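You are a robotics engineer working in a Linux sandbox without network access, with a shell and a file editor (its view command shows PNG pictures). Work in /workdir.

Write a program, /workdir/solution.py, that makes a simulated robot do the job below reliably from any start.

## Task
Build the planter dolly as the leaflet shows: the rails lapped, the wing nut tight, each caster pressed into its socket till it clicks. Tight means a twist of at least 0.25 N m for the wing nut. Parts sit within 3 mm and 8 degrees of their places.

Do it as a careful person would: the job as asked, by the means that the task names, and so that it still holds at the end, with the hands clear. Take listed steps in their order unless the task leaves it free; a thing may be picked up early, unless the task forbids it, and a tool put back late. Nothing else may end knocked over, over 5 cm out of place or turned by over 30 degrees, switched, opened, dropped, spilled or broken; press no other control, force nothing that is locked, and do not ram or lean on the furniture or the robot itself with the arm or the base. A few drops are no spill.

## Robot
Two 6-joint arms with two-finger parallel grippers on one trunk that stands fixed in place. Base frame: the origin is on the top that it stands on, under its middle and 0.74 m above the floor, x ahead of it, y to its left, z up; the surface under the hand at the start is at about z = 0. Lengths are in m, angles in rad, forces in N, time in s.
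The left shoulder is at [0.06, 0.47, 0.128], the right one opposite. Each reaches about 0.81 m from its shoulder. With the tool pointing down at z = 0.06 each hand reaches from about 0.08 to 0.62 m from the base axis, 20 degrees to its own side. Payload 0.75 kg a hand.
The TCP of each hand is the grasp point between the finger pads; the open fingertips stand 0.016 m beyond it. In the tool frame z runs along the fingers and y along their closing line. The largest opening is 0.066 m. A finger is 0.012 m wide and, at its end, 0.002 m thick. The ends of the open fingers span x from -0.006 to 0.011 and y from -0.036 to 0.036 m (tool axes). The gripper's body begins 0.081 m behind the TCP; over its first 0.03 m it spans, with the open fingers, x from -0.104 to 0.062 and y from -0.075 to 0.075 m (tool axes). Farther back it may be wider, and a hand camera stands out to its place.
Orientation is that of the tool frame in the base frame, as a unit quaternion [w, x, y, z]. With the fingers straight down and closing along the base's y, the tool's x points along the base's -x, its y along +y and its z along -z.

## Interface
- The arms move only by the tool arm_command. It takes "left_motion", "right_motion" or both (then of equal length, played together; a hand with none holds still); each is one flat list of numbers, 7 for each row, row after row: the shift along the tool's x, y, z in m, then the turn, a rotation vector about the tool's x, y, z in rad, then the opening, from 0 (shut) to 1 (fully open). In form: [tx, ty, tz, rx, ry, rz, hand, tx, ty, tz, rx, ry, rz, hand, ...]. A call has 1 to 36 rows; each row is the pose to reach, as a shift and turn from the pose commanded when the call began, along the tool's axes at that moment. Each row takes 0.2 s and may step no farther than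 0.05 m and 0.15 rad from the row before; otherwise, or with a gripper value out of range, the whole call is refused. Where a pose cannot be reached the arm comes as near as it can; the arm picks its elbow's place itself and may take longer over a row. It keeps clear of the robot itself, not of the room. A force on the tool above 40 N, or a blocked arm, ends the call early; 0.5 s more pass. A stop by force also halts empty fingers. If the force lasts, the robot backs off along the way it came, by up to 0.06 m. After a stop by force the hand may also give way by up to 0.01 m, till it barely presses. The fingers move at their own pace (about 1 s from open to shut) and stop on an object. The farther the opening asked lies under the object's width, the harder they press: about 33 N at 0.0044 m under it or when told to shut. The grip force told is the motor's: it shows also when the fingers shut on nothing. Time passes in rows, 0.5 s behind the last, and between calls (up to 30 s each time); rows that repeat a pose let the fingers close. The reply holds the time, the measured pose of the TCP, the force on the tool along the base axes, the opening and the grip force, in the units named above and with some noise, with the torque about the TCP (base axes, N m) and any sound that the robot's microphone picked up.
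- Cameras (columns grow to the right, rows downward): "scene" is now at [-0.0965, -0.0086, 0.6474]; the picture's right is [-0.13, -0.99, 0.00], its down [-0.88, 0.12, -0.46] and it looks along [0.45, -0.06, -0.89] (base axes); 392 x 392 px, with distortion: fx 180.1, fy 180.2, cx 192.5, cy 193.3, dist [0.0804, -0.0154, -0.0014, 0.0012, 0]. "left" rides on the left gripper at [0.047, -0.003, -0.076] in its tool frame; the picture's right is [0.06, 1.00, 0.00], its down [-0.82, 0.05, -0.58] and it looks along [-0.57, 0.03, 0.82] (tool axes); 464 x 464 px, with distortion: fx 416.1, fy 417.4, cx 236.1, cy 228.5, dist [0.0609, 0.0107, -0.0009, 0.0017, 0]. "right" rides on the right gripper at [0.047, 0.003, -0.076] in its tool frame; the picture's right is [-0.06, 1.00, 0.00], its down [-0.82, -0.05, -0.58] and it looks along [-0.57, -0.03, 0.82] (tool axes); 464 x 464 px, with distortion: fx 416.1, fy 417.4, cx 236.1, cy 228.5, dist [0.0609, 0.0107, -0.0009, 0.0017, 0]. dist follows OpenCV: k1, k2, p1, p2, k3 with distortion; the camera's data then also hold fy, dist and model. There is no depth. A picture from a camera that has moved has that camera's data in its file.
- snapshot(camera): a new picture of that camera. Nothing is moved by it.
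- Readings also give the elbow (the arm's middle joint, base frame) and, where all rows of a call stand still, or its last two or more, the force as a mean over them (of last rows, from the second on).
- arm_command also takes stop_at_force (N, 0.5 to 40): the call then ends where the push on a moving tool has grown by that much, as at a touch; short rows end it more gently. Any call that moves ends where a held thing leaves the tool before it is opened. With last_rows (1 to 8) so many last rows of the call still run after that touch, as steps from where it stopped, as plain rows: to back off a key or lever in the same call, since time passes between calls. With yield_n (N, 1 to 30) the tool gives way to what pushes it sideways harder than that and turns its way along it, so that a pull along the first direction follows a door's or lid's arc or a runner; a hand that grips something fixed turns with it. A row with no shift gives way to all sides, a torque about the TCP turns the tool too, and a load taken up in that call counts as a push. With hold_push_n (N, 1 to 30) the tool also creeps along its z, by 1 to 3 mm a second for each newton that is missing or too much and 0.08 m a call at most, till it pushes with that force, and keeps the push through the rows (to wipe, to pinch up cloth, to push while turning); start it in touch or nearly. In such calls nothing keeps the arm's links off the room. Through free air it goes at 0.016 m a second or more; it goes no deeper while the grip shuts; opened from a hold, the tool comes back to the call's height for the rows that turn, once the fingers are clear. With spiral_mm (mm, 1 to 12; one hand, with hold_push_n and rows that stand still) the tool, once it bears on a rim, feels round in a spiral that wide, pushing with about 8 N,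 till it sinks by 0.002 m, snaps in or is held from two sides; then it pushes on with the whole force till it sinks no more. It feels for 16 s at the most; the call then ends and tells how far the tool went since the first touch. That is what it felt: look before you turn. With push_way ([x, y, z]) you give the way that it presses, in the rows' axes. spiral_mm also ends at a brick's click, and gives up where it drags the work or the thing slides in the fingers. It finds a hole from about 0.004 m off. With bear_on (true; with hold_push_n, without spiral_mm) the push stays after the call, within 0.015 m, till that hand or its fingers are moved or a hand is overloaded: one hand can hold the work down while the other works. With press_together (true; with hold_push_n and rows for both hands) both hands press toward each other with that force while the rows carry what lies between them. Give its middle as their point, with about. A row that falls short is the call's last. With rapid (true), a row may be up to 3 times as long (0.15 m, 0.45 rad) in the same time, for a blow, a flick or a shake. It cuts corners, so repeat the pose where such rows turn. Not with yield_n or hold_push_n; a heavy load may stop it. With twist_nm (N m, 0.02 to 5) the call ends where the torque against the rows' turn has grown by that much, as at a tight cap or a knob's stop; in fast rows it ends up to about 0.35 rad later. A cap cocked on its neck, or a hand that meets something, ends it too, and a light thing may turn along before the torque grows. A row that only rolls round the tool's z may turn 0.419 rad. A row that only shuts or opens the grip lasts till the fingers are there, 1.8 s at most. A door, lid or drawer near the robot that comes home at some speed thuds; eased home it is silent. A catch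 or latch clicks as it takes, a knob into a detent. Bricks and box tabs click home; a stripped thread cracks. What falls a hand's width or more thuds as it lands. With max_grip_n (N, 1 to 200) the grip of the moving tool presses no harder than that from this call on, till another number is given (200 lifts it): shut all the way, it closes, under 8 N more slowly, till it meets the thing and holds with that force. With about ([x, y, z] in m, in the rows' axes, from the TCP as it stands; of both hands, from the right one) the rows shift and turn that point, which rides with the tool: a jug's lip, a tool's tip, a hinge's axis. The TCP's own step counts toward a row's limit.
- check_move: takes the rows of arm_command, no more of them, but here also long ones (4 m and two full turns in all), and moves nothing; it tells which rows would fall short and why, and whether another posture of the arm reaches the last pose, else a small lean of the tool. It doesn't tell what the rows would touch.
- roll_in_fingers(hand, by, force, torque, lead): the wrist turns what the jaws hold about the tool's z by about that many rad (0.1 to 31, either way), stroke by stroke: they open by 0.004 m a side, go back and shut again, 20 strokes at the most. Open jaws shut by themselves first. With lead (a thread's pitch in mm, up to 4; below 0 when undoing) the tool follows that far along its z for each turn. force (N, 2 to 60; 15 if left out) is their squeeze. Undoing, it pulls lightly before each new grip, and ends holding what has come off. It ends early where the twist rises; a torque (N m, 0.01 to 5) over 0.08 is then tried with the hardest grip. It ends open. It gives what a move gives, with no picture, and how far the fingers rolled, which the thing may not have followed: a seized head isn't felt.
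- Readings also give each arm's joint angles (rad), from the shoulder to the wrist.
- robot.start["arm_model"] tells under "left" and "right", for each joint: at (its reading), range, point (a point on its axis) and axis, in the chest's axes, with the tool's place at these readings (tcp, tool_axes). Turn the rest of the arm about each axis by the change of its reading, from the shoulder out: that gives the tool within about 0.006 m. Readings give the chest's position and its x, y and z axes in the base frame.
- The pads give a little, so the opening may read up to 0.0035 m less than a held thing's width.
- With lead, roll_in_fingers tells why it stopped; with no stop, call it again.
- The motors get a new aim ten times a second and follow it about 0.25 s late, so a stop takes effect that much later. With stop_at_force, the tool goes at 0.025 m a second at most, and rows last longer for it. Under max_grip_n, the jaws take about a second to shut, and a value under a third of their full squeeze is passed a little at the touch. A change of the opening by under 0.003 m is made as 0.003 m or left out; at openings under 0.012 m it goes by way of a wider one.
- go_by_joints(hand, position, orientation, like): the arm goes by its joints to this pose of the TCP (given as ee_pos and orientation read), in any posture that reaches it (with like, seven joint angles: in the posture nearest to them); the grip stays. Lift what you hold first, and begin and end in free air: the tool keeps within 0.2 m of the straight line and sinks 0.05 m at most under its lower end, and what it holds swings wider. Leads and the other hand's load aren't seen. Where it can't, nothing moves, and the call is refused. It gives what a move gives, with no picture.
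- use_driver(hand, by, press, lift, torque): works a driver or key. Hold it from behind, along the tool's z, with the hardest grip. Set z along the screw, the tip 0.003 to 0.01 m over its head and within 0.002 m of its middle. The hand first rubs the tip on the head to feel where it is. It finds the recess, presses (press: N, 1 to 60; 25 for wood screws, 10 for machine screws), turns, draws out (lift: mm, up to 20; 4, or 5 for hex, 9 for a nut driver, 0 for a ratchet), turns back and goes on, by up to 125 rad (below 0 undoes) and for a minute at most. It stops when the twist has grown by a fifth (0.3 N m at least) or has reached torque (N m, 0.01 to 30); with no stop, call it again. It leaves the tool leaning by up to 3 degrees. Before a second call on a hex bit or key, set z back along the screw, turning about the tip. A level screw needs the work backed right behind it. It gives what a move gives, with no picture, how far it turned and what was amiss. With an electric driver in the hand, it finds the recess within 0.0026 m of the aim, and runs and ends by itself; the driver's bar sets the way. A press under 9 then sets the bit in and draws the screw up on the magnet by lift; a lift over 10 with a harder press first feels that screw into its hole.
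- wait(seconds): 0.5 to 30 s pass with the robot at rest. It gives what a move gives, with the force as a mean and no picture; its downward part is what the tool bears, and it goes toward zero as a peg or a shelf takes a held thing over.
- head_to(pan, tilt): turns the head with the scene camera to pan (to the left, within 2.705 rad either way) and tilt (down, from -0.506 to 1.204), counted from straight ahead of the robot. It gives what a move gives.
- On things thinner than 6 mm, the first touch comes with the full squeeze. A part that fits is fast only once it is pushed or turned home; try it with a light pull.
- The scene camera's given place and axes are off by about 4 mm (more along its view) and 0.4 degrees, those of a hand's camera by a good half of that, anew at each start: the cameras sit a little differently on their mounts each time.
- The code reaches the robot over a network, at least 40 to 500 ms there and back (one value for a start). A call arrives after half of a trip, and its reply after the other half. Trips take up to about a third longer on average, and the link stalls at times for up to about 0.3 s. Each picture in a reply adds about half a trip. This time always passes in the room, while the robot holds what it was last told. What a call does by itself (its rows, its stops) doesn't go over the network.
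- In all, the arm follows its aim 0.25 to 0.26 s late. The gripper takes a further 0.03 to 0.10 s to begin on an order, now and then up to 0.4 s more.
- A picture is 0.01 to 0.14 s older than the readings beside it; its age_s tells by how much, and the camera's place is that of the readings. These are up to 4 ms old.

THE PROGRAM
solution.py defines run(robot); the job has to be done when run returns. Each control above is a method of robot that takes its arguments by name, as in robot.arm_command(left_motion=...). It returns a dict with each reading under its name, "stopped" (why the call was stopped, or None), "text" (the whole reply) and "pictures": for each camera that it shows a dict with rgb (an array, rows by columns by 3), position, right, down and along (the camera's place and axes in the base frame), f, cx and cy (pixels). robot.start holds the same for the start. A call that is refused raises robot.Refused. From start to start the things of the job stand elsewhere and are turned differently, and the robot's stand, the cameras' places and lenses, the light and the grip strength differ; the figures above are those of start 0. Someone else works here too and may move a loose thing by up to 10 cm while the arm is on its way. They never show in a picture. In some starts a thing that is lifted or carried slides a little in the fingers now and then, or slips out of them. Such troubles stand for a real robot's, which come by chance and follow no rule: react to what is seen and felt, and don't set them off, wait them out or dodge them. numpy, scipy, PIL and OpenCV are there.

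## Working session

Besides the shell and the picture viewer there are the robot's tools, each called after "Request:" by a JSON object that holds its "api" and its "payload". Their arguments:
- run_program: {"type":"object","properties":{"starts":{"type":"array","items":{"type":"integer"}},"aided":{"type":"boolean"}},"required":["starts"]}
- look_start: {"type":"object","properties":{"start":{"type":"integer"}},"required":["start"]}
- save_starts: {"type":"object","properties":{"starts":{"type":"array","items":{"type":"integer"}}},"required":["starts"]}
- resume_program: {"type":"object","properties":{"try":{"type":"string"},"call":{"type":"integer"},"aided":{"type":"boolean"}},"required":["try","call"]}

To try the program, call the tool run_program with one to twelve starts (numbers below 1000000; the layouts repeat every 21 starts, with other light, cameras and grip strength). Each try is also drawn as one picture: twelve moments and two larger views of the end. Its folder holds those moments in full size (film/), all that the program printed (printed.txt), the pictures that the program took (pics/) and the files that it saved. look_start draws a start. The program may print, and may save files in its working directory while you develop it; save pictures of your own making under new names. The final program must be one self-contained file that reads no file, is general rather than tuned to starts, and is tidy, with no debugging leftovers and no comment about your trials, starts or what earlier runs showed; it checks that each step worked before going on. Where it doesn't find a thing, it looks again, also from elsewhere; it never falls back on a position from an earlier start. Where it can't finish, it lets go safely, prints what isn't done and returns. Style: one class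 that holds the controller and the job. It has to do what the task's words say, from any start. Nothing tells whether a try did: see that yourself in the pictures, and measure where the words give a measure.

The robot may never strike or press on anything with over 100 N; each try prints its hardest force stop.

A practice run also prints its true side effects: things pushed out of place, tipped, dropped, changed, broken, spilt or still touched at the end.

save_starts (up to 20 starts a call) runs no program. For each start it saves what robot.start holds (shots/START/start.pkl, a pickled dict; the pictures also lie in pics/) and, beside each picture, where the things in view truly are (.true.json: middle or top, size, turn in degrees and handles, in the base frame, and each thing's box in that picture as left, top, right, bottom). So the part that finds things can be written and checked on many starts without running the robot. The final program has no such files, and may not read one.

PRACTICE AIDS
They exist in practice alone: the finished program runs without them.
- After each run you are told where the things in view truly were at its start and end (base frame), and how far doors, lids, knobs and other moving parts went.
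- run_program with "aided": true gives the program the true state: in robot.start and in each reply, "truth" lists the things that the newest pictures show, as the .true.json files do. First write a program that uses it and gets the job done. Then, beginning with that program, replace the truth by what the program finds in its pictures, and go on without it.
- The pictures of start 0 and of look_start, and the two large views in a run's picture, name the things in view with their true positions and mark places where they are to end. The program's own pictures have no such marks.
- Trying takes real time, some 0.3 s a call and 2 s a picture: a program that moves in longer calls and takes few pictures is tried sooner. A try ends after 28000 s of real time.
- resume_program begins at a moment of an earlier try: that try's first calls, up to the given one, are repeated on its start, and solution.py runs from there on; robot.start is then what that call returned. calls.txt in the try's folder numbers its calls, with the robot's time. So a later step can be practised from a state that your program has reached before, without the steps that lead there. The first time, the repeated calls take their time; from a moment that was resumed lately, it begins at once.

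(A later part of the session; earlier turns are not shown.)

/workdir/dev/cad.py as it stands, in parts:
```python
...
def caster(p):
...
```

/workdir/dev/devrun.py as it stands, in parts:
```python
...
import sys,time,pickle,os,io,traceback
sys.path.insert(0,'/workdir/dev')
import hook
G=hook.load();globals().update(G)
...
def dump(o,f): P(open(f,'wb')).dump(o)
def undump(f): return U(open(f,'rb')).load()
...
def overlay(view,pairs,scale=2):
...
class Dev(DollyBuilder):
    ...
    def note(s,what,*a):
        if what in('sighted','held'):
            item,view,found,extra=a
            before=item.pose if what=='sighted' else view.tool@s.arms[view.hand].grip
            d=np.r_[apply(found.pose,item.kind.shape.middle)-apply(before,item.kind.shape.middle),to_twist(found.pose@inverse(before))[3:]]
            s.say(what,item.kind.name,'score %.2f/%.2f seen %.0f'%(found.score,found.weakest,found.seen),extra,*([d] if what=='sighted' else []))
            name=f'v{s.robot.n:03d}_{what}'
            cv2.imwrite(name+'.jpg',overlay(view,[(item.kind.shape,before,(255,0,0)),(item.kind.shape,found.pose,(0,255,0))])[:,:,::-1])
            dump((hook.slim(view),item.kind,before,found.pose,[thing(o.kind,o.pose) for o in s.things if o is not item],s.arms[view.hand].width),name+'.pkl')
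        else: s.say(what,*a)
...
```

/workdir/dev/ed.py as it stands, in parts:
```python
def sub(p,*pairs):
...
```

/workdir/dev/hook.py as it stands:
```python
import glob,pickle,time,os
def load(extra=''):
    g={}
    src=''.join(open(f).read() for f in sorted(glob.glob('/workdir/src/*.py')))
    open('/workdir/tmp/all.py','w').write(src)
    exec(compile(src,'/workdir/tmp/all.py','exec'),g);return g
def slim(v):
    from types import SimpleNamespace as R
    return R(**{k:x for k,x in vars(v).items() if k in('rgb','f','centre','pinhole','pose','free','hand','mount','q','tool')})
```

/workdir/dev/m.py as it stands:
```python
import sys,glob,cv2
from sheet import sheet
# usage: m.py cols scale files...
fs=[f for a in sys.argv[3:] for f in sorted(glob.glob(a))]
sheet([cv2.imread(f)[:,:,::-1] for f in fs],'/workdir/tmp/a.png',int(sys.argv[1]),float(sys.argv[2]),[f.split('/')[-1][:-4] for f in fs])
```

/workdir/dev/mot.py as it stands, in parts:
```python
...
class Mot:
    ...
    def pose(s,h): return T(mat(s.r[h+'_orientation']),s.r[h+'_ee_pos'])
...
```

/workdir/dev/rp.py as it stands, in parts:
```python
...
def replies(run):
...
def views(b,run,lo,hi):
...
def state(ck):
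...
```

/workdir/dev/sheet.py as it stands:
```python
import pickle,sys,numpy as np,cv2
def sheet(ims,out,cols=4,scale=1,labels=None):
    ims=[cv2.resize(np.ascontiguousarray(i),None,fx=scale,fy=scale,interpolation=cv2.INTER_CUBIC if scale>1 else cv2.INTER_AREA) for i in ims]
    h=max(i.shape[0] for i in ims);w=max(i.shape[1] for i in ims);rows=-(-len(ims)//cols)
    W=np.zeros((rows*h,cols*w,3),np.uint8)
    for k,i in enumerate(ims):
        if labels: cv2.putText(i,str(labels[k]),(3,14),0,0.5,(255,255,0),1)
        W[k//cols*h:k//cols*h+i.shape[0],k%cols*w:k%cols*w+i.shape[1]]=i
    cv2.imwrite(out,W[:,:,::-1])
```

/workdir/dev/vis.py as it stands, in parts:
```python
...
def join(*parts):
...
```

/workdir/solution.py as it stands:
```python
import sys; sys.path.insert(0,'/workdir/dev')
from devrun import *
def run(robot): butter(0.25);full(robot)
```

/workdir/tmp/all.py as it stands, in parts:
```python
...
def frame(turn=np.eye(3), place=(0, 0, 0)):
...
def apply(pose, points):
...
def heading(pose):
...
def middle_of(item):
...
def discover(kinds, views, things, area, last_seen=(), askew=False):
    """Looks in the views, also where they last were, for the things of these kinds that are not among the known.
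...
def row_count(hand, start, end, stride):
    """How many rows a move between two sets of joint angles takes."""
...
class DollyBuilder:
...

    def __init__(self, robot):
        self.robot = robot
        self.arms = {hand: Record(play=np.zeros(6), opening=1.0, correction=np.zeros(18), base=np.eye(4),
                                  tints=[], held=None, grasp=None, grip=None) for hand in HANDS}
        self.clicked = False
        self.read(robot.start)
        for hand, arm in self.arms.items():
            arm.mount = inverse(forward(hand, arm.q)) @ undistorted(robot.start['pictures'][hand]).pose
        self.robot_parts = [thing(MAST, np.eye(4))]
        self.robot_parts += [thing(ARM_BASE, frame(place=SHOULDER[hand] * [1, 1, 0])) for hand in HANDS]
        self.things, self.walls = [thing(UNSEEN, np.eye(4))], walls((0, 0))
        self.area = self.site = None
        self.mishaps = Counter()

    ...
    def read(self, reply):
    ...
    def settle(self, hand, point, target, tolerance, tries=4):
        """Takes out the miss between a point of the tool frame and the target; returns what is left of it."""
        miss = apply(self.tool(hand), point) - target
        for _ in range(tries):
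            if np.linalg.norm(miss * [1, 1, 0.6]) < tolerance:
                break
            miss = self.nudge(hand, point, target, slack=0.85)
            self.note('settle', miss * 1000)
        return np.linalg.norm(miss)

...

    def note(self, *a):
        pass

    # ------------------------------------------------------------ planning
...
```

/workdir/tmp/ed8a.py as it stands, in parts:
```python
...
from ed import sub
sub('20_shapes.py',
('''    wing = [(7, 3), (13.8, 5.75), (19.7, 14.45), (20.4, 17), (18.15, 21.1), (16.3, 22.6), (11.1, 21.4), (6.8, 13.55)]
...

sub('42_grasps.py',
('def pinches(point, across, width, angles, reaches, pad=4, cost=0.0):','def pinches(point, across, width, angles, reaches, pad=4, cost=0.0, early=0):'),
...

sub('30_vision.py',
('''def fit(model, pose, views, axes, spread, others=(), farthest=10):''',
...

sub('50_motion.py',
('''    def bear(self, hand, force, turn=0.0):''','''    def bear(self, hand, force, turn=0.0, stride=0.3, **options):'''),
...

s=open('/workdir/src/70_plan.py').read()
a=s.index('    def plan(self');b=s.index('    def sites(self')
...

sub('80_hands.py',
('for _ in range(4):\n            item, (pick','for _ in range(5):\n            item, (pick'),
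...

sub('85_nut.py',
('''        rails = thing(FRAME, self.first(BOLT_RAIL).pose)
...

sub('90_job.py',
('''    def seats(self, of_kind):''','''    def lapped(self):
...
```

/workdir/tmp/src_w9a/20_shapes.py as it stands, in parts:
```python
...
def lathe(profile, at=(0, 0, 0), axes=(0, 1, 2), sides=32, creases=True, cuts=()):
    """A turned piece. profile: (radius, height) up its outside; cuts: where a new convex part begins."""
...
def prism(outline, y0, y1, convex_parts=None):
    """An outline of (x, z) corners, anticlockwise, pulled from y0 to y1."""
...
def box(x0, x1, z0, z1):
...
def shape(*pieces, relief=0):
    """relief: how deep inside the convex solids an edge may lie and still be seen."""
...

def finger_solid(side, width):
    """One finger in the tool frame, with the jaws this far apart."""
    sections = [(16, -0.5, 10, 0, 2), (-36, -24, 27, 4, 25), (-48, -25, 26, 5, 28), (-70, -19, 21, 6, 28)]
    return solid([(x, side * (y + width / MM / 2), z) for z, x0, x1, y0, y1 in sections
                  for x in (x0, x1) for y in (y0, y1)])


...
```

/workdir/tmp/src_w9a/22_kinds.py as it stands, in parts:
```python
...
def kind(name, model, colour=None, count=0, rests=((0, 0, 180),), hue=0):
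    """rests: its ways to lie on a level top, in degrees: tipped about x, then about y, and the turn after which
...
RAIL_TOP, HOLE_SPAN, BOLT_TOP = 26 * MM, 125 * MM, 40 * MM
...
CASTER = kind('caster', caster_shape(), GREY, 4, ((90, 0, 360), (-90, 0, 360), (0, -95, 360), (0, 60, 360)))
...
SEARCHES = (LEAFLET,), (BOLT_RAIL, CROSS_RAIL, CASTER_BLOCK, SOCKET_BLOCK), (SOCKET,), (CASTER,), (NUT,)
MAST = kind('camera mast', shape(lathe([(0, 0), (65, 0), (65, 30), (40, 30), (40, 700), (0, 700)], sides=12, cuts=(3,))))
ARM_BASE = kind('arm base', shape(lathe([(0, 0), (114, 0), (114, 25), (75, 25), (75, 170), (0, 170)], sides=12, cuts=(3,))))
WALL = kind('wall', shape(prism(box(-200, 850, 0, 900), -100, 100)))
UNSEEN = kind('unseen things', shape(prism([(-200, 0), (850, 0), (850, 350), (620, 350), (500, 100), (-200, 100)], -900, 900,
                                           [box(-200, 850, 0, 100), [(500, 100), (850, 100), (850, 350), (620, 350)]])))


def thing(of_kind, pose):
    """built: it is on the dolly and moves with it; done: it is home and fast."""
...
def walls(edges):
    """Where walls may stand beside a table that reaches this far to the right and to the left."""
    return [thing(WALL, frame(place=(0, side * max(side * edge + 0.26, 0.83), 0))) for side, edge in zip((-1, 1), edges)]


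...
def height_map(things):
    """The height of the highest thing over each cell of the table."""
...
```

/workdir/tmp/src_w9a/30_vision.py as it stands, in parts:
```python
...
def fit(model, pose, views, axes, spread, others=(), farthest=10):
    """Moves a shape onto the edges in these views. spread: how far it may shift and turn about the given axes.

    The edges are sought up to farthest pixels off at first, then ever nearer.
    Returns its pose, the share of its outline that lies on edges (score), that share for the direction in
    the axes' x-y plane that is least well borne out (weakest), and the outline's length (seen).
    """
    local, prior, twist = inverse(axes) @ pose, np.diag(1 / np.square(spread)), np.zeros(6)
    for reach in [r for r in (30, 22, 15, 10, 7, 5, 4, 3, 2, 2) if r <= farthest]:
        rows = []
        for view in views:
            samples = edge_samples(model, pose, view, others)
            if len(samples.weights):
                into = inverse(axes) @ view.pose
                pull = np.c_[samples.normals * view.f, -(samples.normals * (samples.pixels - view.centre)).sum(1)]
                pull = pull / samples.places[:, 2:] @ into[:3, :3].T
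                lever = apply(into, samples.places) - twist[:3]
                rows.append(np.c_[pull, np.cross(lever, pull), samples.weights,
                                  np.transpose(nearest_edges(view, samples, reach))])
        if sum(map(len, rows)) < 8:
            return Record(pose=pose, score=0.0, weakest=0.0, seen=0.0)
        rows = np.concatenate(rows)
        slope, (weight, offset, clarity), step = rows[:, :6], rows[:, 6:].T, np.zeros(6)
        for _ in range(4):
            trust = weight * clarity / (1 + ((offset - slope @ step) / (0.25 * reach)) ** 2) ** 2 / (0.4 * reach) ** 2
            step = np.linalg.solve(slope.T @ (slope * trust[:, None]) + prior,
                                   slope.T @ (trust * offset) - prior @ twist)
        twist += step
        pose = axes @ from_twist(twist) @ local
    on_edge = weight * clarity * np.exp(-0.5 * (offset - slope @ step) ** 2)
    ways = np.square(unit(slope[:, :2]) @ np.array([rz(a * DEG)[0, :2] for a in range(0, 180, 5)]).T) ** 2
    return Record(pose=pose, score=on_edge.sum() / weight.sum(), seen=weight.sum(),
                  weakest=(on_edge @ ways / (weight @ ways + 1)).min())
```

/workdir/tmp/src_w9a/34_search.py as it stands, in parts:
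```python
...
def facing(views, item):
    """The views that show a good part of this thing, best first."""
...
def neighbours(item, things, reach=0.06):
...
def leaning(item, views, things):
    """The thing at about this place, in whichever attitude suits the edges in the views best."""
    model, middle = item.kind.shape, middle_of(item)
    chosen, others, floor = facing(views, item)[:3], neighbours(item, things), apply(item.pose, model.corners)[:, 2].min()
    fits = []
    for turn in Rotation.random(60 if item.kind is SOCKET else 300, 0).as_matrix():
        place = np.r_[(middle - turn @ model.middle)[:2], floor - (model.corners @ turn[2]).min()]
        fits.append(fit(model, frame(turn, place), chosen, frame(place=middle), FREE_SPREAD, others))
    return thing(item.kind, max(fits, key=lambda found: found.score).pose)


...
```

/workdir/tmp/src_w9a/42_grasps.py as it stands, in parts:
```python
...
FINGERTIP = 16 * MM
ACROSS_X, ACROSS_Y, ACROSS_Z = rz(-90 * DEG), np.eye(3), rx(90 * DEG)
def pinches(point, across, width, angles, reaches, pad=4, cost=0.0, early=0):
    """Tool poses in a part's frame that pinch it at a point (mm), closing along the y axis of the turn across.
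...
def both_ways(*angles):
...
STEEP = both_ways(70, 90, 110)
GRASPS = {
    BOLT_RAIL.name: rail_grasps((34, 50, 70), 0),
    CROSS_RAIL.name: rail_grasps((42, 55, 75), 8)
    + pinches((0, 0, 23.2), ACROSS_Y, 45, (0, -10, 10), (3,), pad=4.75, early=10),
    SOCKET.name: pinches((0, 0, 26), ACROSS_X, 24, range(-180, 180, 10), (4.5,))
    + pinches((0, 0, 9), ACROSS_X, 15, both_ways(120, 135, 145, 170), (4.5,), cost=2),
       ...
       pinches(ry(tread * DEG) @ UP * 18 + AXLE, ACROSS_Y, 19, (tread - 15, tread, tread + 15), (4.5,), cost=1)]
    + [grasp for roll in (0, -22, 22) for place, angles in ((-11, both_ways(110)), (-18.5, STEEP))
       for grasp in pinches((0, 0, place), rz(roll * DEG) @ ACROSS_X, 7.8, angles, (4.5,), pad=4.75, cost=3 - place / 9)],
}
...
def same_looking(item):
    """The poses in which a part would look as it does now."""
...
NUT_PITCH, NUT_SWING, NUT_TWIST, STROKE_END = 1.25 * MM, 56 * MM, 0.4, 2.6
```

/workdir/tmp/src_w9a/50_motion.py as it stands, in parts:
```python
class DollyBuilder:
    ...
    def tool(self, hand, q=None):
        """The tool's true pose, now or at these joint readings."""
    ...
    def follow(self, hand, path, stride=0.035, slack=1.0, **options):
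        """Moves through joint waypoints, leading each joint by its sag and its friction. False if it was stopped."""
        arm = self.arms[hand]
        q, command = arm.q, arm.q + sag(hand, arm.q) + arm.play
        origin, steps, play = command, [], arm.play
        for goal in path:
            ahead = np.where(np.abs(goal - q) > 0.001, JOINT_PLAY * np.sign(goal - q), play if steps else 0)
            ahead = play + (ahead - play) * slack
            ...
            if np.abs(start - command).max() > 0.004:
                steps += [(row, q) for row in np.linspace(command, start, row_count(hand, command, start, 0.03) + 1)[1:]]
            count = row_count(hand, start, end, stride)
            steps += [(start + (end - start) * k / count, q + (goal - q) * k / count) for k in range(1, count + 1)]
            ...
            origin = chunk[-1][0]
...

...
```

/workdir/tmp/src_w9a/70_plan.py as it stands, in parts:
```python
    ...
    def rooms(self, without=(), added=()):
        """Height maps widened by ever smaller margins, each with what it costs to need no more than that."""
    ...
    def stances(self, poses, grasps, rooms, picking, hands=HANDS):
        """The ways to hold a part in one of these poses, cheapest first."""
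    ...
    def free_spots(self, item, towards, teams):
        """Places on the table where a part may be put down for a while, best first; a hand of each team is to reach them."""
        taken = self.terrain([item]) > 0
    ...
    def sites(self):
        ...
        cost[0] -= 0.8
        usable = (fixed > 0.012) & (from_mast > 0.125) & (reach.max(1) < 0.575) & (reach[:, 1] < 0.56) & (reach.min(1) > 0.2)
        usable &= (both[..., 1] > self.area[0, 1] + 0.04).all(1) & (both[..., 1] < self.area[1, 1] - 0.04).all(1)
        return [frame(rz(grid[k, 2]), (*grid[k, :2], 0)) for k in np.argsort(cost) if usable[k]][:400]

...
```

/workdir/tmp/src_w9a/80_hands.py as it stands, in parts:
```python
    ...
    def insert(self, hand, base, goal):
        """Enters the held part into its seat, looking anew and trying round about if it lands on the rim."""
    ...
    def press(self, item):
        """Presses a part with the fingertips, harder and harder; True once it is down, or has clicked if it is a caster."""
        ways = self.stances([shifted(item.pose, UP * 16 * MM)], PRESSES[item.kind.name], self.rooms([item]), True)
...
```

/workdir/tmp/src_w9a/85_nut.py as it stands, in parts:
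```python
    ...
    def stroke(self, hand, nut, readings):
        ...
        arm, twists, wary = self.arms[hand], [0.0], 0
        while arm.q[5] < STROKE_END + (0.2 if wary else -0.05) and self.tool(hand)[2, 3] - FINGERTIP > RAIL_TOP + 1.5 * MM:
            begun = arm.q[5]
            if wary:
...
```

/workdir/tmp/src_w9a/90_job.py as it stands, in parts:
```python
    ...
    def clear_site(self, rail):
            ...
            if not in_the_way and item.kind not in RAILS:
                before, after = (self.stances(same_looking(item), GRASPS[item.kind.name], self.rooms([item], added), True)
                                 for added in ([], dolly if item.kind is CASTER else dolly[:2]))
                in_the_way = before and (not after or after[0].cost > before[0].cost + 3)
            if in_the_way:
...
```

View /workdir/tmp/a.png

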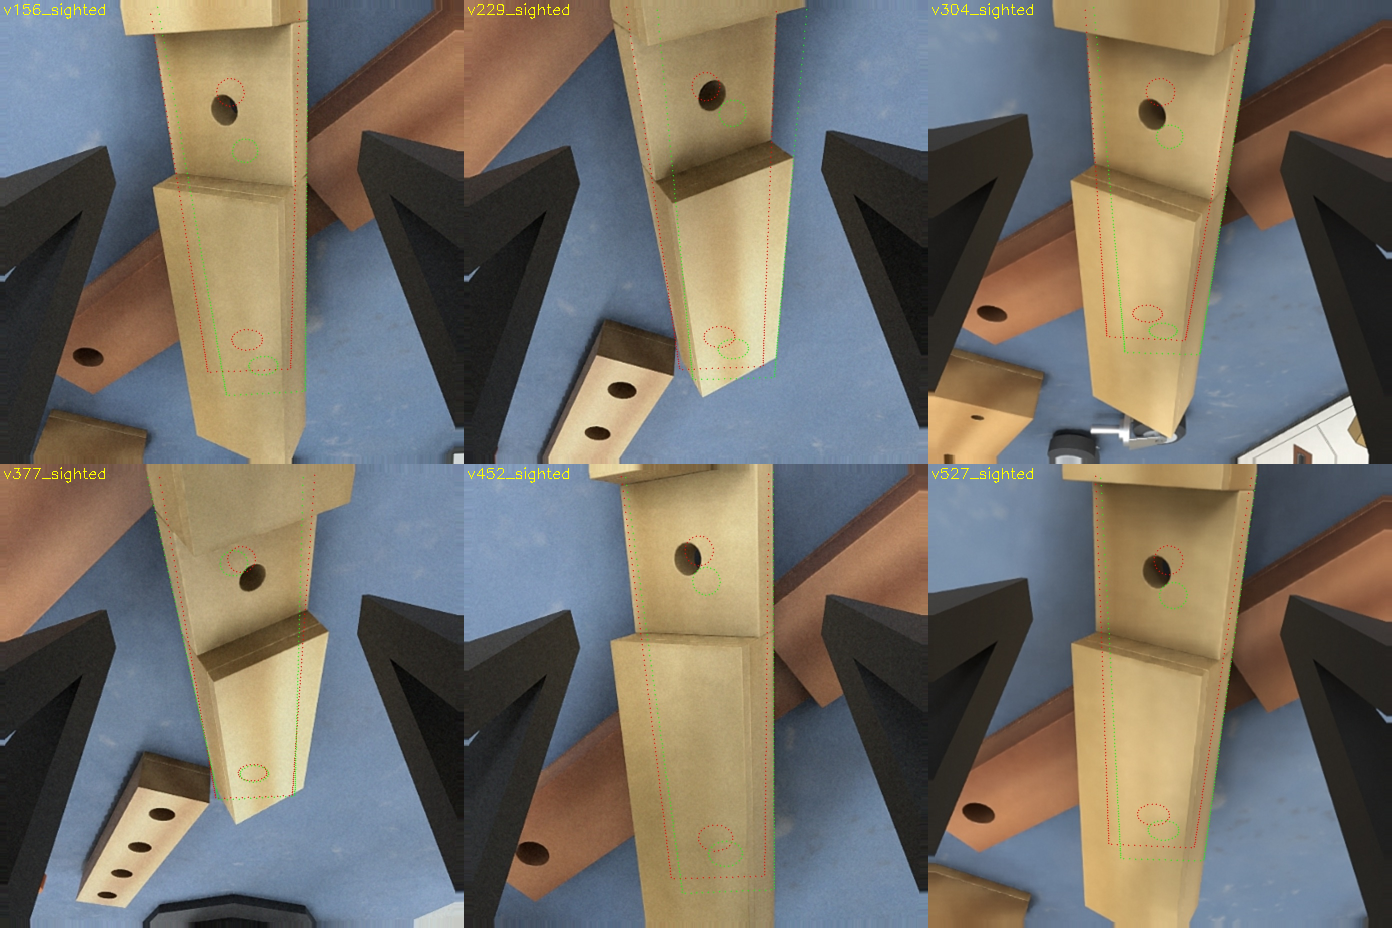

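```bash
cd /workdir; cat > dev/build.py <<'EOF'
"""concatenate src into solution.py, without the note hooks; report unused names and long lines"""
import glob,re,ast,sys,collections
src=''.join(open(f).read() for f in sorted(glob.glob('/workdir/src/*.py')))
src=src.replace("    def note(self, *a):\n        pass\n","")
src=''.join(l for l in src.splitlines(True) if not l.strip().startswith('self.note('))
out=sys.argv[1] if len(sys.argv)>1 else '/workdir/solution.py'
open(out,'w').write(src)
tree=ast.parse(src)
loads=collections.Counter(n.id for n in ast.walk(tree) if isinstance(n,ast.Name) and isinstance(n.ctx,ast.Load))
attrs=collections.Counter(n.attr for n in ast.walk(tree) if isinstance(n,ast.Attribute) and isinstance(n.ctx,ast.Load))
for n in tree.body:
    if isinstance(n,(ast.FunctionDef,ast.ClassDef)) and not loads[n.name] and n.name!='run': print('unused',n.name)
    if isinstance(n,ast.Assign):
        for t in ast.walk(n.targets[0]):
            if isinstance(t,ast.Name) and not loads[t.id]: print('unused',t.id)
    if isinstance(n,(ast.Import,ast.ImportFrom)):
        for a in n.names:
            if not loads[a.asname or a.name]: print('unused import',a.name)
    if isinstance(n,ast.ClassDef):
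        for m in n.body:
            if isinstance(m,ast.FunctionDef) and not attrs[m.name] and m.name!='__init__': print('unused method',m.name)
for f in ast.walk(tree):
    if isinstance(f,ast.FunctionDef):
        L={n.id for n in ast.walk(f) if isinstance(n,ast.Name) and isinstance(n.ctx,ast.Load)}
        S={n.id for n in ast.walk(f) if isinstance(n,ast.Name) and isinstance(n.ctx,ast.Store)}|{a.arg for a in f.args.args}
        for v in S-L-{'_','self'}: print('unused local',f.name,v)
    if isinstance(f,ast.Call) and getattr(f.func,'id','')=='Record':
        for k in f.keywords:
            if not attrs[k.arg]: print('unused field',k.arg)
    if isinstance(f,ast.Attribute) and isinstance(f.ctx,ast.Store) and not attrs[f.attr]: print('unused attr',f.attr)
long=[(i+1,len(l)) for i,l in enumerate(src.splitlines()) if len(l)>120]
print(len(src.splitlines()),'lines;',len(src),'bytes; long:',long)
EOF
python3 dev/build.py; grep -n "note" solution.py; python3 -c "import pyflakes" ; python3 -c "import pycodestyle"; time python3 -c "exec(open('solution.py').read())"
```

```text
unused field seen
unused field seen
1993 lines; 106837 bytes; long: [(336, 121), (337, 124), (339, 125), (350, 121), (825, 122), (929, 122), (1051, 121), (1447, 125), (1567, 125), (1735, 124), (1797, 123), (1885, 122)]Traceback (most recent call last):
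  File "<string>", line 1, in <module>
    import pyflakes
ModuleNotFoundError: No module named 'pyflakes'
Traceback (most recent call last):
  File "<string>", line 1, in <module>
    import pycodestyle
ModuleNotFoundError: No module named 'pycodestyle'

real	0m1.590s
user	0m1.473s
sys	0m0.156s
```

```bash
cd /workdir; cat > tmp/ed1.py <<'EOF'
import sys;sys.path.insert(0,'/workdir/dev')
from ed import sub
sub('30_vision.py',
 ("""    Returns its pose, the share of its outline that lies on edges (score), that share for the direction in
    the axes' x-y plane that is least well borne out (weakest), and the outline's length (seen).""",
  """    Returns its pose, the share of its outline that lies on edges (score), and that share for the direction
    in the axes' x-y plane that is least well borne out (weakest)."""),
 ("return Record(pose=pose, score=0.0, weakest=0.0, seen=0.0)","return Record(pose=pose, score=0.0, weakest=0.0)"),
 ("""    return Record(pose=pose, score=on_edge.sum() / weight.sum(), seen=weight.sum(),
                  weakest=(on_edge @ ways / (weight @ ways + 1)).min())""",
  """    return Record(pose=pose, score=on_edge.sum() / weight.sum(), weakest=(on_edge @ ways / (weight @ ways + 1)).min())"""))
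sub('22_kinds.py',
 ("""MAST = kind('camera mast', shape(lathe([(0, 0), (65, 0), (65, 30), (40, 30), (40, 700), (0, 700)], sides=12, cuts=(3,))))
ARM_BASE = kind('arm base', shape(lathe([(0, 0), (114, 0), (114, 25), (75, 25), (75, 170), (0, 170)], sides=12, cuts=(3,))))
""","""MAST = kind('camera mast', post_shape(65, 30, 40, 700))
ARM_BASE = kind('arm base', post_shape(114, 25, 75, 170))
"""),
 ("""UNSEEN = kind('unseen things', shape(prism([(-200, 0), (850, 0), (850, 350), (620, 350), (500, 100), (-200, 100)], -900, 900,
                                           [box(-200, 850, 0, 100), [(500, 100), (850, 100), (850, 350), (620, 350)]])))
""","""UNSEEN = kind('unseen things', shape(prism(box(-200, 850, 0, 100), -900, 900),
                                     prism([(500, 100), (850, 100), (850, 350), (620, 350)], -900, 900)))
"""),
 ("""    return [thing(WALL, frame(place=(0, side * max(side * edge + 0.26, 0.83), 0))) for side, edge in zip((-1, 1), edges)]""",
  """    return [thing(WALL, frame(place=(0, y, 0))) for y in (min(edges[0] - 0.26, -0.83), max(edges[1] + 0.26, 0.83))]"""))
sub('20_shapes.py',
 ("def finger_solid(side, width):","""def post_shape(foot_radius, foot_height, radius, height):
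    profile = [(0, 0), (foot_radius, 0), (foot_radius, foot_height), (radius, foot_height), (radius, height)]
    return shape(lathe([*profile, (0, height)], sides=12, cuts=(3,)))


def finger_solid(side, width):"""))
sub('34_search.py',
 ("""    chosen, others, floor = facing(views, item)[:3], neighbours(item, things), apply(item.pose, model.corners)[:, 2].min()
    fits = []
""","""    chosen, others = facing(views, item)[:3], neighbours(item, things)
    floor, fits = apply(item.pose, model.corners)[:, 2].min(), []
"""))
sub('42_grasps.py',
 ("""    + [grasp for roll in (0, -22, 22) for place, angles in ((-11, both_ways(110)), (-18.5, STEEP))
       for grasp in pinches((0, 0, place), rz(roll * DEG) @ ACROSS_X, 7.8, angles, (4.5,), pad=4.75, cost=3 - place / 9)],""",
  """    + [grasp for roll in (0, -22, 22) for z, angles in ((-11, both_ways(110)), (-18.5, STEEP))
       for grasp in pinches((0, 0, z), rz(roll * DEG) @ ACROSS_X, 7.8, angles, (4.5,), pad=4.75, cost=3 - z / 9)],"""))
sub('50_motion.py',
 ("""                steps += [(row, q) for row in np.linspace(command, start, row_count(hand, command, start, 0.03) + 1)[1:]]
""","""                count = row_count(hand, command, start, 0.03)
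                steps += [(row, q) for row in np.linspace(command, start, count + 1)[1:]]
"""))
sub('70_plan.py',
 ('''"""Places on the table where a part may be put down for a while, best first; a hand of each team is to reach them."""''',
  '''"""Places where a part may be put down for a while, best first; a hand of each team is to reach them."""'''),
 ("""        usable = (fixed > 0.012) & (from_mast > 0.125) & (reach.max(1) < 0.575) & (reach[:, 1] < 0.56) & (reach.min(1) > 0.2)
""","""        usable = (fixed > 0.012) & (from_mast > 0.125)
        usable &= (reach.max(1) < 0.575) & (reach[:, 1] < 0.56) & (reach.min(1) > 0.2)
"""))
sub('80_hands.py',
 ('''"""Presses a part with the fingertips, harder and harder; True once it is down, or has clicked if it is a caster."""''',
  '''"""Presses a part with the fingertips, harder and harder; True once it is down or, if a caster, has clicked."""'''))
sub('85_nut.py',
 ("""        while arm.q[5] < STROKE_END + (0.2 if wary else -0.05) and self.tool(hand)[2, 3] - FINGERTIP > RAIL_TOP + 1.5 * MM:
""","""        lowest = RAIL_TOP + FINGERTIP + 1.5 * MM
        while arm.q[5] < STROKE_END + (0.2 if wary else -0.05) and self.tool(hand)[2, 3] > lowest:
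"""))
sub('90_job.py',
 ("""                before, after = (self.stances(same_looking(item), GRASPS[item.kind.name], self.rooms([item], added), True)
                                 for added in ([], dolly if item.kind is CASTER else dolly[:2]))
""","""                poses, grasps = same_looking(item), GRASPS[item.kind.name]
                before, after = (self.stances(poses, grasps, self.rooms([item], added), True)
                                 for added in ([], dolly if item.kind is CASTER else dolly[:2]))
"""))
EOF
python3 tmp/ed1.py; sed -i "s/'score %.2f\/%.2f seen %.0f'%(found.score,found.weakest,found.seen)/'score %.2f\/%.2f'%(found.score,found.weakest)/" dev/devrun.py; python3 dev/build.py; python3 -c "exec(open('solution.py').read());print(height_map([thing(UNSEEN,np.eye(4))])[::50,450], [w.pose[1,3] for w in walls((-.6,.7))])"
```

```text
2001 lines; 106886 bytes; long: []
[0.1        0.1        0.1        0.1        0.1        0.1
 0.1        0.10145926 0.3097926  0.35       0.35      ] [np.float64(-0.86), np.float64(0.96)]
```

Request:
{"api": "run_program", "payload": {"starts": [21,23,25,27]}}

```text
start 21: the program ran to its end; ended at 1417 s after 835 calls; force stops 0; side effects: none; picture: runs/049_start21/film.png
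truly, at the start (base frame, m): bolt rail middle [0.341, -0.106, 0.02], turned 89.0 degrees; cross rail middle [0.108, 0.145, 0.013], turned -89.0 degrees; caster socket middle [0.491, 0.0, 0.016], turned -178.0 degrees; caster socket middle [0.212, 0.246, 0.016], turned 173.0 degrees; caster socket middle [0.377, 0.341, 0.016], turned -5.0 degrees; caster socket middle [0.29, 0.005, 0.016], turned -105.0 degrees; wing nut middle [0.145, -0.063, 0.009], turned 42.0 degrees; stem caster middle [0.445, -0.238, 0.013], turned 138.0 degrees; stem caster middle [0.255, -0.09, 0.013], turned -168.0 degrees; stem caster middle [0.402, -0.243, 0.013], turned -20.0 degrees; stem caster middle [0.401, -0.59, 0.013], turned 159.0 degrees; socket block middle [0.28, 0.125, 0.013], turned -90.0 degrees; caster block middle [0.337, -0.4, 0.018], turned -67.0 degrees; caster block middle [0.215, -0.415, 0.018], turned -90.0 degrees; leaflet middle [0.648, -0.276, 0.133], turned -85.0 degrees
truly, at the end (base frame, m): bolt rail middle [0.215, -0.102, 0.02], turned 51.0 degrees; cross rail middle [0.216, -0.102, 0.013], turned 141.0 degrees; caster socket middle [0.118, -0.023, 0.023], turned -79.0 degrees; wing nut middle [0.215, -0.102, 0.038], turned -141.0 degrees; stem caster middle [0.141, -0.19, 0.054], turned 66.0 degrees; stem caster middle [0.124, -0.033, 0.054], turned -55.0 degrees; stem caster middle [0.32, -0.172, 0.054], turned 52.0 degrees; stem caster middle [0.286, -0.013, 0.054], turned -129.0 degrees; caster block middle [0.337, -0.4, 0.018], turned -67.0 degrees; caster block middle [0.215, -0.415, 0.018], turned -90.0 degrees
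Setback: the fingers missed the socket
The dolly is built.

start 23: the program ran to its end; ended at 1142 s after 691 calls; force stops 0; side effects: none; picture: runs/049_start23/film.png
truly, at the start (base frame, m): bolt rail middle [0.416, 0.019, 0.02], turned 23.0 degrees; cross rail middle [0.401, 0.486, 0.013], turned -75.0 degrees; caster socket middle [0.197, 0.238, 0.016], turned -117.0 degrees; caster socket middle [0.157, 0.363, 0.016], turned -11.0 degrees; caster socket middle [0.283, 0.237, 0.016], turned 76.0 degrees; caster socket middle [0.089, 0.189, 0.016], turned 137.0 degrees; wing nut middle [0.313, 0.156, 0.009], turned 125.0 degrees; stem caster middle [0.153, 0.092, 0.013], turned -79.0 degrees; stem caster middle [0.43, -0.297, 0.013], turned -39.0 degrees; stem caster middle [0.244, -0.283, 0.013], turned 112.0 degrees; stem caster middle [0.102, -0.066, 0.013], turned 37.0 degrees; caster block middle [0.32, -0.155, 0.018], turned -90.0 degrees; caster block middle [0.215, -0.115, 0.018], turned -90.0 degrees; socket block middle [0.28, 0.425, 0.013], turned -90.0 degrees; leaflet middle [0.691, 0.077, 0.133], turned -93.0 degrees
truly, at the end (base frame, m): bolt rail middle [0.293, 0.075, 0.02], turned 31.0 degrees; cross rail middle [0.292, 0.075, 0.013], turned -59.0 degrees; caster socket middle [0.4, 0.14, 0.023], turned -53.0 degrees; wing nut middle [0.293, 0.075, 0.038], turned 101.0 degrees; stem caster middle [0.235, 0.174, 0.054], turned -46.0 degrees; stem caster middle [0.392, 0.147, 0.054], turned 137.0 degrees; stem caster middle [0.179, 0.002, 0.054], turned -133.0 degrees; stem caster middle [0.357, -0.021, 0.054], turned 91.0 degrees; socket block middle [0.28, 0.425, 0.013], turned -90.0 degrees
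The dolly is built.

start 25: the program ran to its end; ended at 1488 s after 718 calls; force stops 0; side effects: none; picture: runs/049_start25/film.png
truly, at the start (base frame, m): bolt rail middle [0.49, -0.135, 0.02], turned 97.0 degrees; cross rail middle [0.161, 0.137, 0.013], turned -67.0 degrees; caster socket middle [0.384, 0.141, 0.016], turned 161.0 degrees; caster socket middle [0.395, -0.045, 0.016], turned -77.0 degrees; caster socket middle [0.175, -0.067, 0.016], turned 106.0 degrees; caster socket middle [0.538, 0.075, 0.016], turned 67.0 degrees; wing nut middle [0.266, -0.181, 0.009], turned 92.0 degrees; stem caster middle [0.097, -0.267, 0.013], turned 112.0 degrees; stem caster middle [0.394, -0.199, 0.013], turned -18.0 degrees; stem caster middle [0.326, -0.308, 0.013], turned 98.0 degrees; stem caster middle [0.303, -0.084, 0.013], turned -131.0 degrees; socket block middle [0.28, 0.125, 0.013], turned -90.0 degrees; caster block middle [0.215, -0.415, 0.018], turned -90.0 degrees; caster block middle [0.32, -0.455, 0.018], turned -90.0 degrees; leaflet middle [0.687, -0.193, 0.133], turned -87.0 degrees
truly, at the end (base frame, m): bolt rail middle [0.221, -0.081, 0.02], turned -153.0 degrees; cross rail middle [0.221, -0.081, 0.013], turned -62.0 degrees; wing nut middle [0.221, -0.081, 0.038], turned 52.0 degrees; stem caster middle [0.33, -0.014, 0.054], turned 103.0 degrees; stem caster middle [0.285, -0.183, 0.054], turned 57.0 degrees; stem caster middle [0.108, -0.127, 0.054], turned 102.0 degrees; stem caster middle [0.157, 0.021, 0.054], turned -122.0 degrees; caster block middle [0.32, -0.455, 0.018], turned -90.0 degrees; caster block middle [0.215, -0.415, 0.018], turned -90.0 degrees
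The dolly is built.

start 27: the program ran to its end; ended at 1185 s after 687 calls; force stops 0; side effects: none; picture: runs/049_start27/film.png
truly, at the start (base frame, m): bolt rail middle [0.443, -0.065, 0.02], turned 100.0 degrees; cross rail middle [0.191, 0.022, 0.013], turned 92.0 degrees; caster socket middle [0.412, 0.19, 0.016], turned -151.0 degrees; caster socket middle [0.284, -0.162, 0.016], turned -179.0 degrees; caster socket middle [0.266, -0.231, 0.016], turned 16.0 degrees; caster socket middle [0.333, 0.031, 0.016], turned 73.0 degrees; wing nut middle [0.14, -0.308, 0.009], turned 120.0 degrees; stem caster middle [0.307, -0.289, 0.013], turned 87.0 degrees; stem caster middle [0.436, -0.429, 0.013], turned 26.0 degrees; stem caster middle [0.074, -0.12, 0.013], turned 67.0 degrees; stem caster middle [0.347, -0.597, 0.013], turned 144.0 degrees; caster block middle [0.32, -0.455, 0.018], turned -90.0 degrees; socket block middle [0.28, 0.125, 0.013], turned -90.0 degrees; caster block middle [0.215, -0.415, 0.018], turned -90.0 degrees; leaflet middle [0.663, -0.282, 0.133], turned -88.0 degrees
truly, at the end (base frame, m): bolt rail middle [0.271, -0.131, 0.02], turned 34.0 degrees; cross rail middle [0.271, -0.131, 0.013], turned 125.0 degrees; caster socket middle [0.167, -0.199, 0.023], turned -48.0 degrees; caster socket middle [0.2, -0.028, 0.023], turned 53.0 degrees; wing nut middle [0.271, -0.131, 0.038], turned 44.0 degrees; stem caster middle [0.349, -0.225, 0.054], turned 51.0 degrees; stem caster middle [0.376, -0.051, 0.054], turned 81.0 degrees; stem caster middle [0.171, -0.19, 0.054], turned 65.0 degrees; stem caster middle [0.193, -0.037, 0.054], turned -127.0 degrees; caster block middle [0.32, -0.455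, 0.018], turned -90.0 degrees; caster block middle [0.215, -0.415, 0.018], turned -90.0 degrees
The dolly is built.
```

View /workdir/runs/049_start21/film.png

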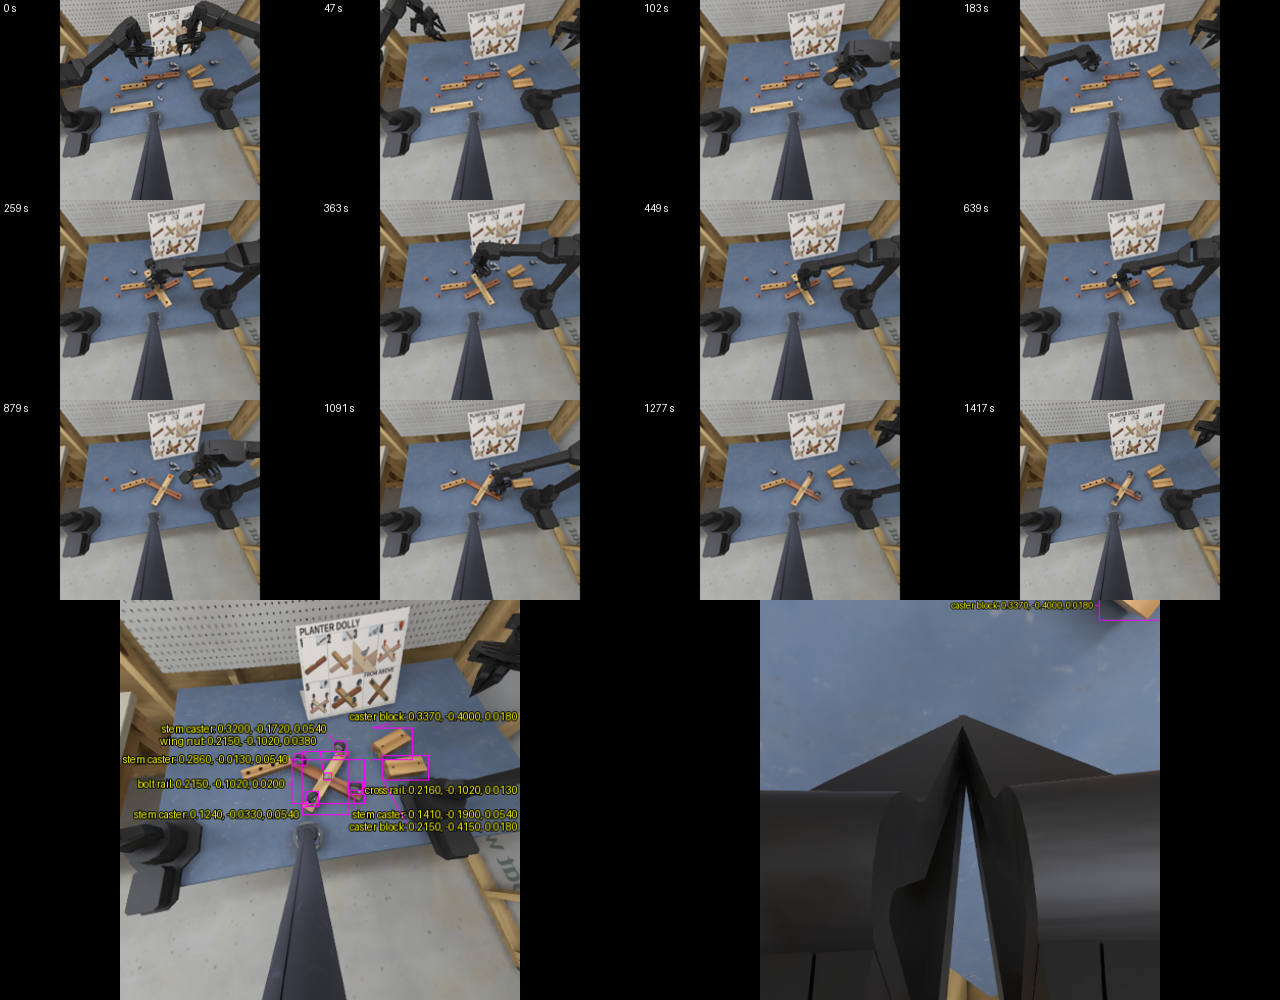

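```bash
cd /workdir; cp solution.py tmp/solution_v049.py; ls runs/049_start21 runs/049_start21/film; grep -h "DROP" runs/04*/detail.txt | awk '{print $3,$4}' | sed 's/\[.*//' | sort | uniq -c
```

```text
runs/049_start21:
calls.txt
film
film.png
pics
printed.txt
solution.py

runs/049_start21/film:
00_0s.png
01_47s.png
02_102s.png
03_183s.png
04_259s.png
05_363s.png
06_449s.png
07_639s.png
08_879s.png
09_1091s.png
10_1277s.png
11_1417s.png
      1 bolt rail
      2 caster 
      2 cross rail
      9 socket 
      4 wing nut
```

```bash
cd /workdir; python3 - <<'EOF'
import glob,re
for f in sorted(glob.glob('runs/0[2-4]*/replies.txt')):
    t=open(f).read()
    for blk in re.split(r'\n(?=#\d+ )',t):
        if re.search(r'left the|slip|fell|thud',blk):
            L=blk.splitlines()
            keep=[l[:110] for l in L if re.search(r'left the|slip|fell|thud',l)]
            pos=[l for l in L if 'ee_pos' in l or '_width' in l]
            print(f.split('/')[1],L[0][:30],keep,' '.join(p.split(': ')[1] for p in pos))
EOF
grep -H "Setback" runs/0[3-4]*/printed.txt | sed 's/.*Setback: //' | sort | uniq -c | sort -rn
```

```text
026_start0 #289 arm_command [3] {} ['stopped in row 3 (right hand): the held thing left the tool; the commanded pose is now the measured one'] [0.2703, 0.6263, 0.2408] 0.0528 [0.2079, -0.1064, 0.043] 0.0248
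026_start0 #291 arm_command [3] {} ['stopped in row 3 (right hand): the held thing left the tool; the commanded pose is now the measured one'] [0.2703, 0.6264, 0.2408] 0.0528 [0.2076, -0.1063, 0.0429] 0.002
033_start1 #54 arm_command [12] {} ['stopped in row 10 (right hand): the held thing left the tool; the commanded pose is now the measured one'] [0.2818, 0.6178, 0.2389] 0.066 [0.2282, -0.1212, 0.0697] 0.0
034_start1 #632 arm_command [28] {} ['heard: thud', 'stopped in row 8 (right hand): the held thing left the tool; the commanded pose is now the measured one'] [0.2813, 0.6147, 0.2469] 0.0364 [0.472, -0.3621, 0.1374] 0.0
035_start4 #1006 arm_command [7] {} ['heard: thud, thud'] [0.2853, 0.6123, 0.2418] 0.0661 [0.4012, -0.5141, 0.2358] 0.0658
039_start9 #163 arm_command [25] {} ['stopped in row 7 (left hand): the held thing left the tool; the commanded pose is now the measured one'] [0.4392, 0.0934, 0.0976] 0.0 [0.2756, -0.6139, 0.2412] 0.0
045_start18 #249 arm_command [12] {} ['stopped in row 10 (right hand): the held thing left the tool; the commanded pose is now the measured one'] [0.3068, 0.5554, 0.2418] 0.0 [0.1024, -0.1386, 0.0669] 0.0
048_start10 #152 arm_command [13] {} ['stopped in row 6 (left hand): the held thing left the tool; the commanded pose is now the measured one'] [0.347, 0.0459, 0.0683] 0.0 [0.3065, -0.5622, 0.2428] 0.0659
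048_start10 #1219 arm_command [16] {} ['stopped in row 5 (right hand): the held thing left the tool; the commanded pose is now the measured one'] [0.3068, 0.5554, 0.2461] 0.0362 [0.2792, -0.1372, 0.0736] 0.0
     16 the socket is not where it was
     16 the bolt rail is not where it was
     16 row 1 steps farther than a row can; nothing moved
     13 no free way for the left arm
     11 the cross rail is not where it was
     10 there was no way to move the wing nut from where it lay
      9 the socket slipped out of the fingers
      7 a wing nut is missing
      6 the wing nut slipped out of the fingers
      6 the cross rail is not down in its seat
      5 the caster slipped out of the fingers
      4 there is no free way for the right arm
      4 the socket does not go in
      4 the caster is not where it was
      3 the fingers missed the socket
      3 the bolt rail slipped out of the fingers
      2 the wing nut does not go in
      2 the lapped rails is not where it was
      2 the fingers missed the caster
      2 the cross rail slipped out of the fingers
      2 the cross rail is not in its seat
      2 the cross rail does not go in
      2 not every part could be found
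      1 there is no room to press the socket
      1 there is no free way for the left arm
      1 the socket is not in its seat
      1 the fingers missed the wing nut
      1 the fingers do not get round the cross rail
      1 the caster is not in its seat
      1 the caster does not go in
      1 no good hold on the socket was found
```

```bash
cd /workdir/dev; cat > i1.py <<'EOF'
from rp import *
import devrun
run='048_start13';b=state(run+'/ck71.pkl');V=views(b,run,82,152);print(len(V))
known=b.robot_parts+discover(SEARCHES[0],V,b.robot_parts,b.area)
ex=G['examined']
def spy(item,*a):
    m=ex(item,*a);print('  ',item.kind.name,(middle_of(item)*1000).round(),round(heading(item.pose)/DEG),item.pose[2,:3],round(m,2));return m
G['examined']=spy
t=time.time();F=discover(SEARCHES[1],V,known,b.area,[i for i in b.things if i.kind in RAILS]);print(time.time()-t)
dump(([hook.slim(v) for v in V],F),'/workdir/tmp/i1.pkl')
item=next(i for i in F if i.kind is CROSS_RAIL)
model,middle=item.kind.shape,middle_of(item);chosen=facing(V,item)[:3];out=[]
t=time.time()
for roll,pitch,lift in itertools.product((0,90,180,270),(0,7,-7,14,-14),(0,.026)):
    if lift and pitch: continue
    turn=rz(heading(item.pose))@ry(pitch*DEG)@rx(roll*DEG)
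    place=np.r_[(middle-turn@model.middle)[:2],lift-(model.corners@turn[2]).min()]
    p=frame(turn,place)
    f=fit(model,p,chosen,frame(place=apply(p,model.middle)),FREE_SPREAD,[],22);out.append((f.score,roll,pitch,lift,f.pose))
print(time.time()-t)
for s,r,p,l,P in sorted(out,key=lambda o:-o[0])[:8]: print(round(s,2),r,p,l,(apply(P,model.middle)*1000).round(),P[2,:3])
EOF
python3 i1.py
```

```text
22
   bolt rail [260.  20.  20.] 117 [-0.  0.  1.] 0.15
   bolt rail [299. -24.  20.] 65 [-0.  0.  1.] 0.55
   bolt rail [235. 221.  20.] 89 [-0.  0.  1.] 0.26
   bolt rail [ 756. -548.   20.] 90 [-0.  0.  1.] 0.04
   bolt rail [ 257. -230.   20.] 89 [ 0. -0.  1.] 0.13
   bolt rail [ 227. -161.   20.] 56 [ 0. -0.  1.] 0.08
   cross rail [299. -24.  13.] 65 [-0.  0.  1.] 0.51
   cross rail [260.  20.  13.] 117 [-0.  0.  1.] 0.32
   cross rail [235. 221.  13.] 89 [-0.  0.  1.] 0.38
   cross rail [ 206. -201.   13.] 59 [0. 0. 1.] 0.08
   cross rail [ 221. -170.   13.] 57 [-0. -0.  1.] 0.06
   cross rail [ 257. -230.   13.] 89 [ 0. -0.  1.] 0.1
   caster block [ 165. -269.   18.] 89 [0. 0. 1.] 0.65
   caster block [ 270. -309.   18.] 89 [ 0. -0.  1.] 0.7
   caster block [293. -41.  18.] 106 [0. 0. 1.] 0.08
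   caster block [212.  87.  18.] 118 [0. 0. 1.] 0.23
   caster block [ 278. -102.   18.] 65 [0. 0. 1.] 0.2
   caster block [270.  26.  18.] 137 [-0.  0.  1.] 0.06
   caster block [308.  26.  18.] 65 [ 0. -0.  1.] 0.15
   caster block [237. 300.  17.] 90 [-0. -0.  1.] 0.16
   caster block [244. 243.  18.] 84 [ 0. -0.  1.] 0.07
   socket block [236. 271.  13.] 90 [-0. -0.  1.] 0.69
   socket block [238.  66.  13.] 117 [-0. -0.  1.] 0.25
   socket block [320.  22.  13.] 65 [ 0. -0.  1.] 0.33
   socket block [278. -69.  13.] 65 [ 0. -0.  1.] 0.32
   socket block [306.  -7.  13.] 65 [ 0. -0.  1.] 0.23
   socket block [291. -40.  13.] 65 [ 0. -0.  1.] 0.23
   bolt rail [299. -24.  20.] 65 [-0.  0.  1.] 0.55
   cross rail [153. 167.  13.] 88 [-0.  0.  1.] 0.05
3.916826009750366
0.8062570095062256
0.41 180 0 0 [260.  19.  26.] [-0.11 -0.15 -0.98]
0.41 0 7 0 [261.  17.  28.] [-0.14  0.14  0.98]
0.38 0 0 0 [263.  17.  23.] [-0.11  0.01  0.99]
0.37 180 14 0 [261.  22.  50.] [-0.12 -0.01 -0.99]
0.37 180 0 0.026 [261.  22.  50.] [-0.12 -0.01 -0.99]
0.37 180 -14 0 [261.  22.  47.] [-0.05 -0.08 -1.  ]
0.37 0 -7 0 [261.  17.  27.] [-0.11  0.14  0.98]
0.36 0 14 0 [261.  22.  50.] [-0.12  0.01  0.99]
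```

```bash
cd /workdir/dev; cat > i2.py <<'EOF'
from rp import *
run='048_start13';b=state(run+'/ck71.pkl');V=views(b,run,82,152)
F=undump('/workdir/tmp/i1.pkl')[1]
item=next(i for i in F if i.kind is CROSS_RAIL)
model,middle=item.kind.shape,middle_of(item);chosen=facing(V,item)[:4];out=[]
t=time.time()
for roll,pitch,z in itertools.product(range(0,360,30),(0,8,-8),(.02,.032,.044,.056)):
    turn=rz(heading(item.pose))@ry(pitch*DEG)@rx(roll*DEG)
    p=frame(turn,np.r_[middle[:2],z]-turn@model.middle)
    if apply(p,model.corners)[:,2].min()<-.008: continue
    f=fit(model,p,chosen,frame(place=apply(p,model.middle)),FREE_SPREAD,[],22);out.append((f.score,roll,pitch,z,f.pose))
print(time.time()-t,len(out))
out.sort(key=lambda o:-o[0])
for s,r,p,l,P in out[:8]: print(round(s,2),r,p,l,(apply(P,model.middle)*1000).round(),P[2,:3])
for k,v in enumerate(chosen): cv2.imwrite(f'/workdir/tmp/o{k}.jpg',overlay(v,[(model,out[0][4],(0,255,0))])[:,:,::-1])
EOF
python3 i2.py; cd ..; python3 dev/m.py 2 0.6 tmp/o[0-3].jpg
```

```text
4.1515138149261475 100
0.68 120 0 0.02 [259.  19.  41.] [-0.13  0.44 -0.89]
0.68 150 0 0.02 [259.  19.  41.] [-0.13  0.44 -0.89]
0.68 150 0 0.032 [259.  19.  41.] [-0.13  0.44 -0.89]
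0.68 120 0 0.032 [259.  19.  41.] [-0.13  0.44 -0.89]
0.68 150 0 0.044 [259.  19.  41.] [-0.13  0.44 -0.89]
0.68 150 -8 0.044 [259.  19.  41.] [-0.13  0.44 -0.89]
0.68 150 8 0.044 [259.  19.  41.] [-0.13  0.44 -0.89]
0.68 120 8 0.044 [259.  19.  41.] [-0.13  0.44 -0.89]
```

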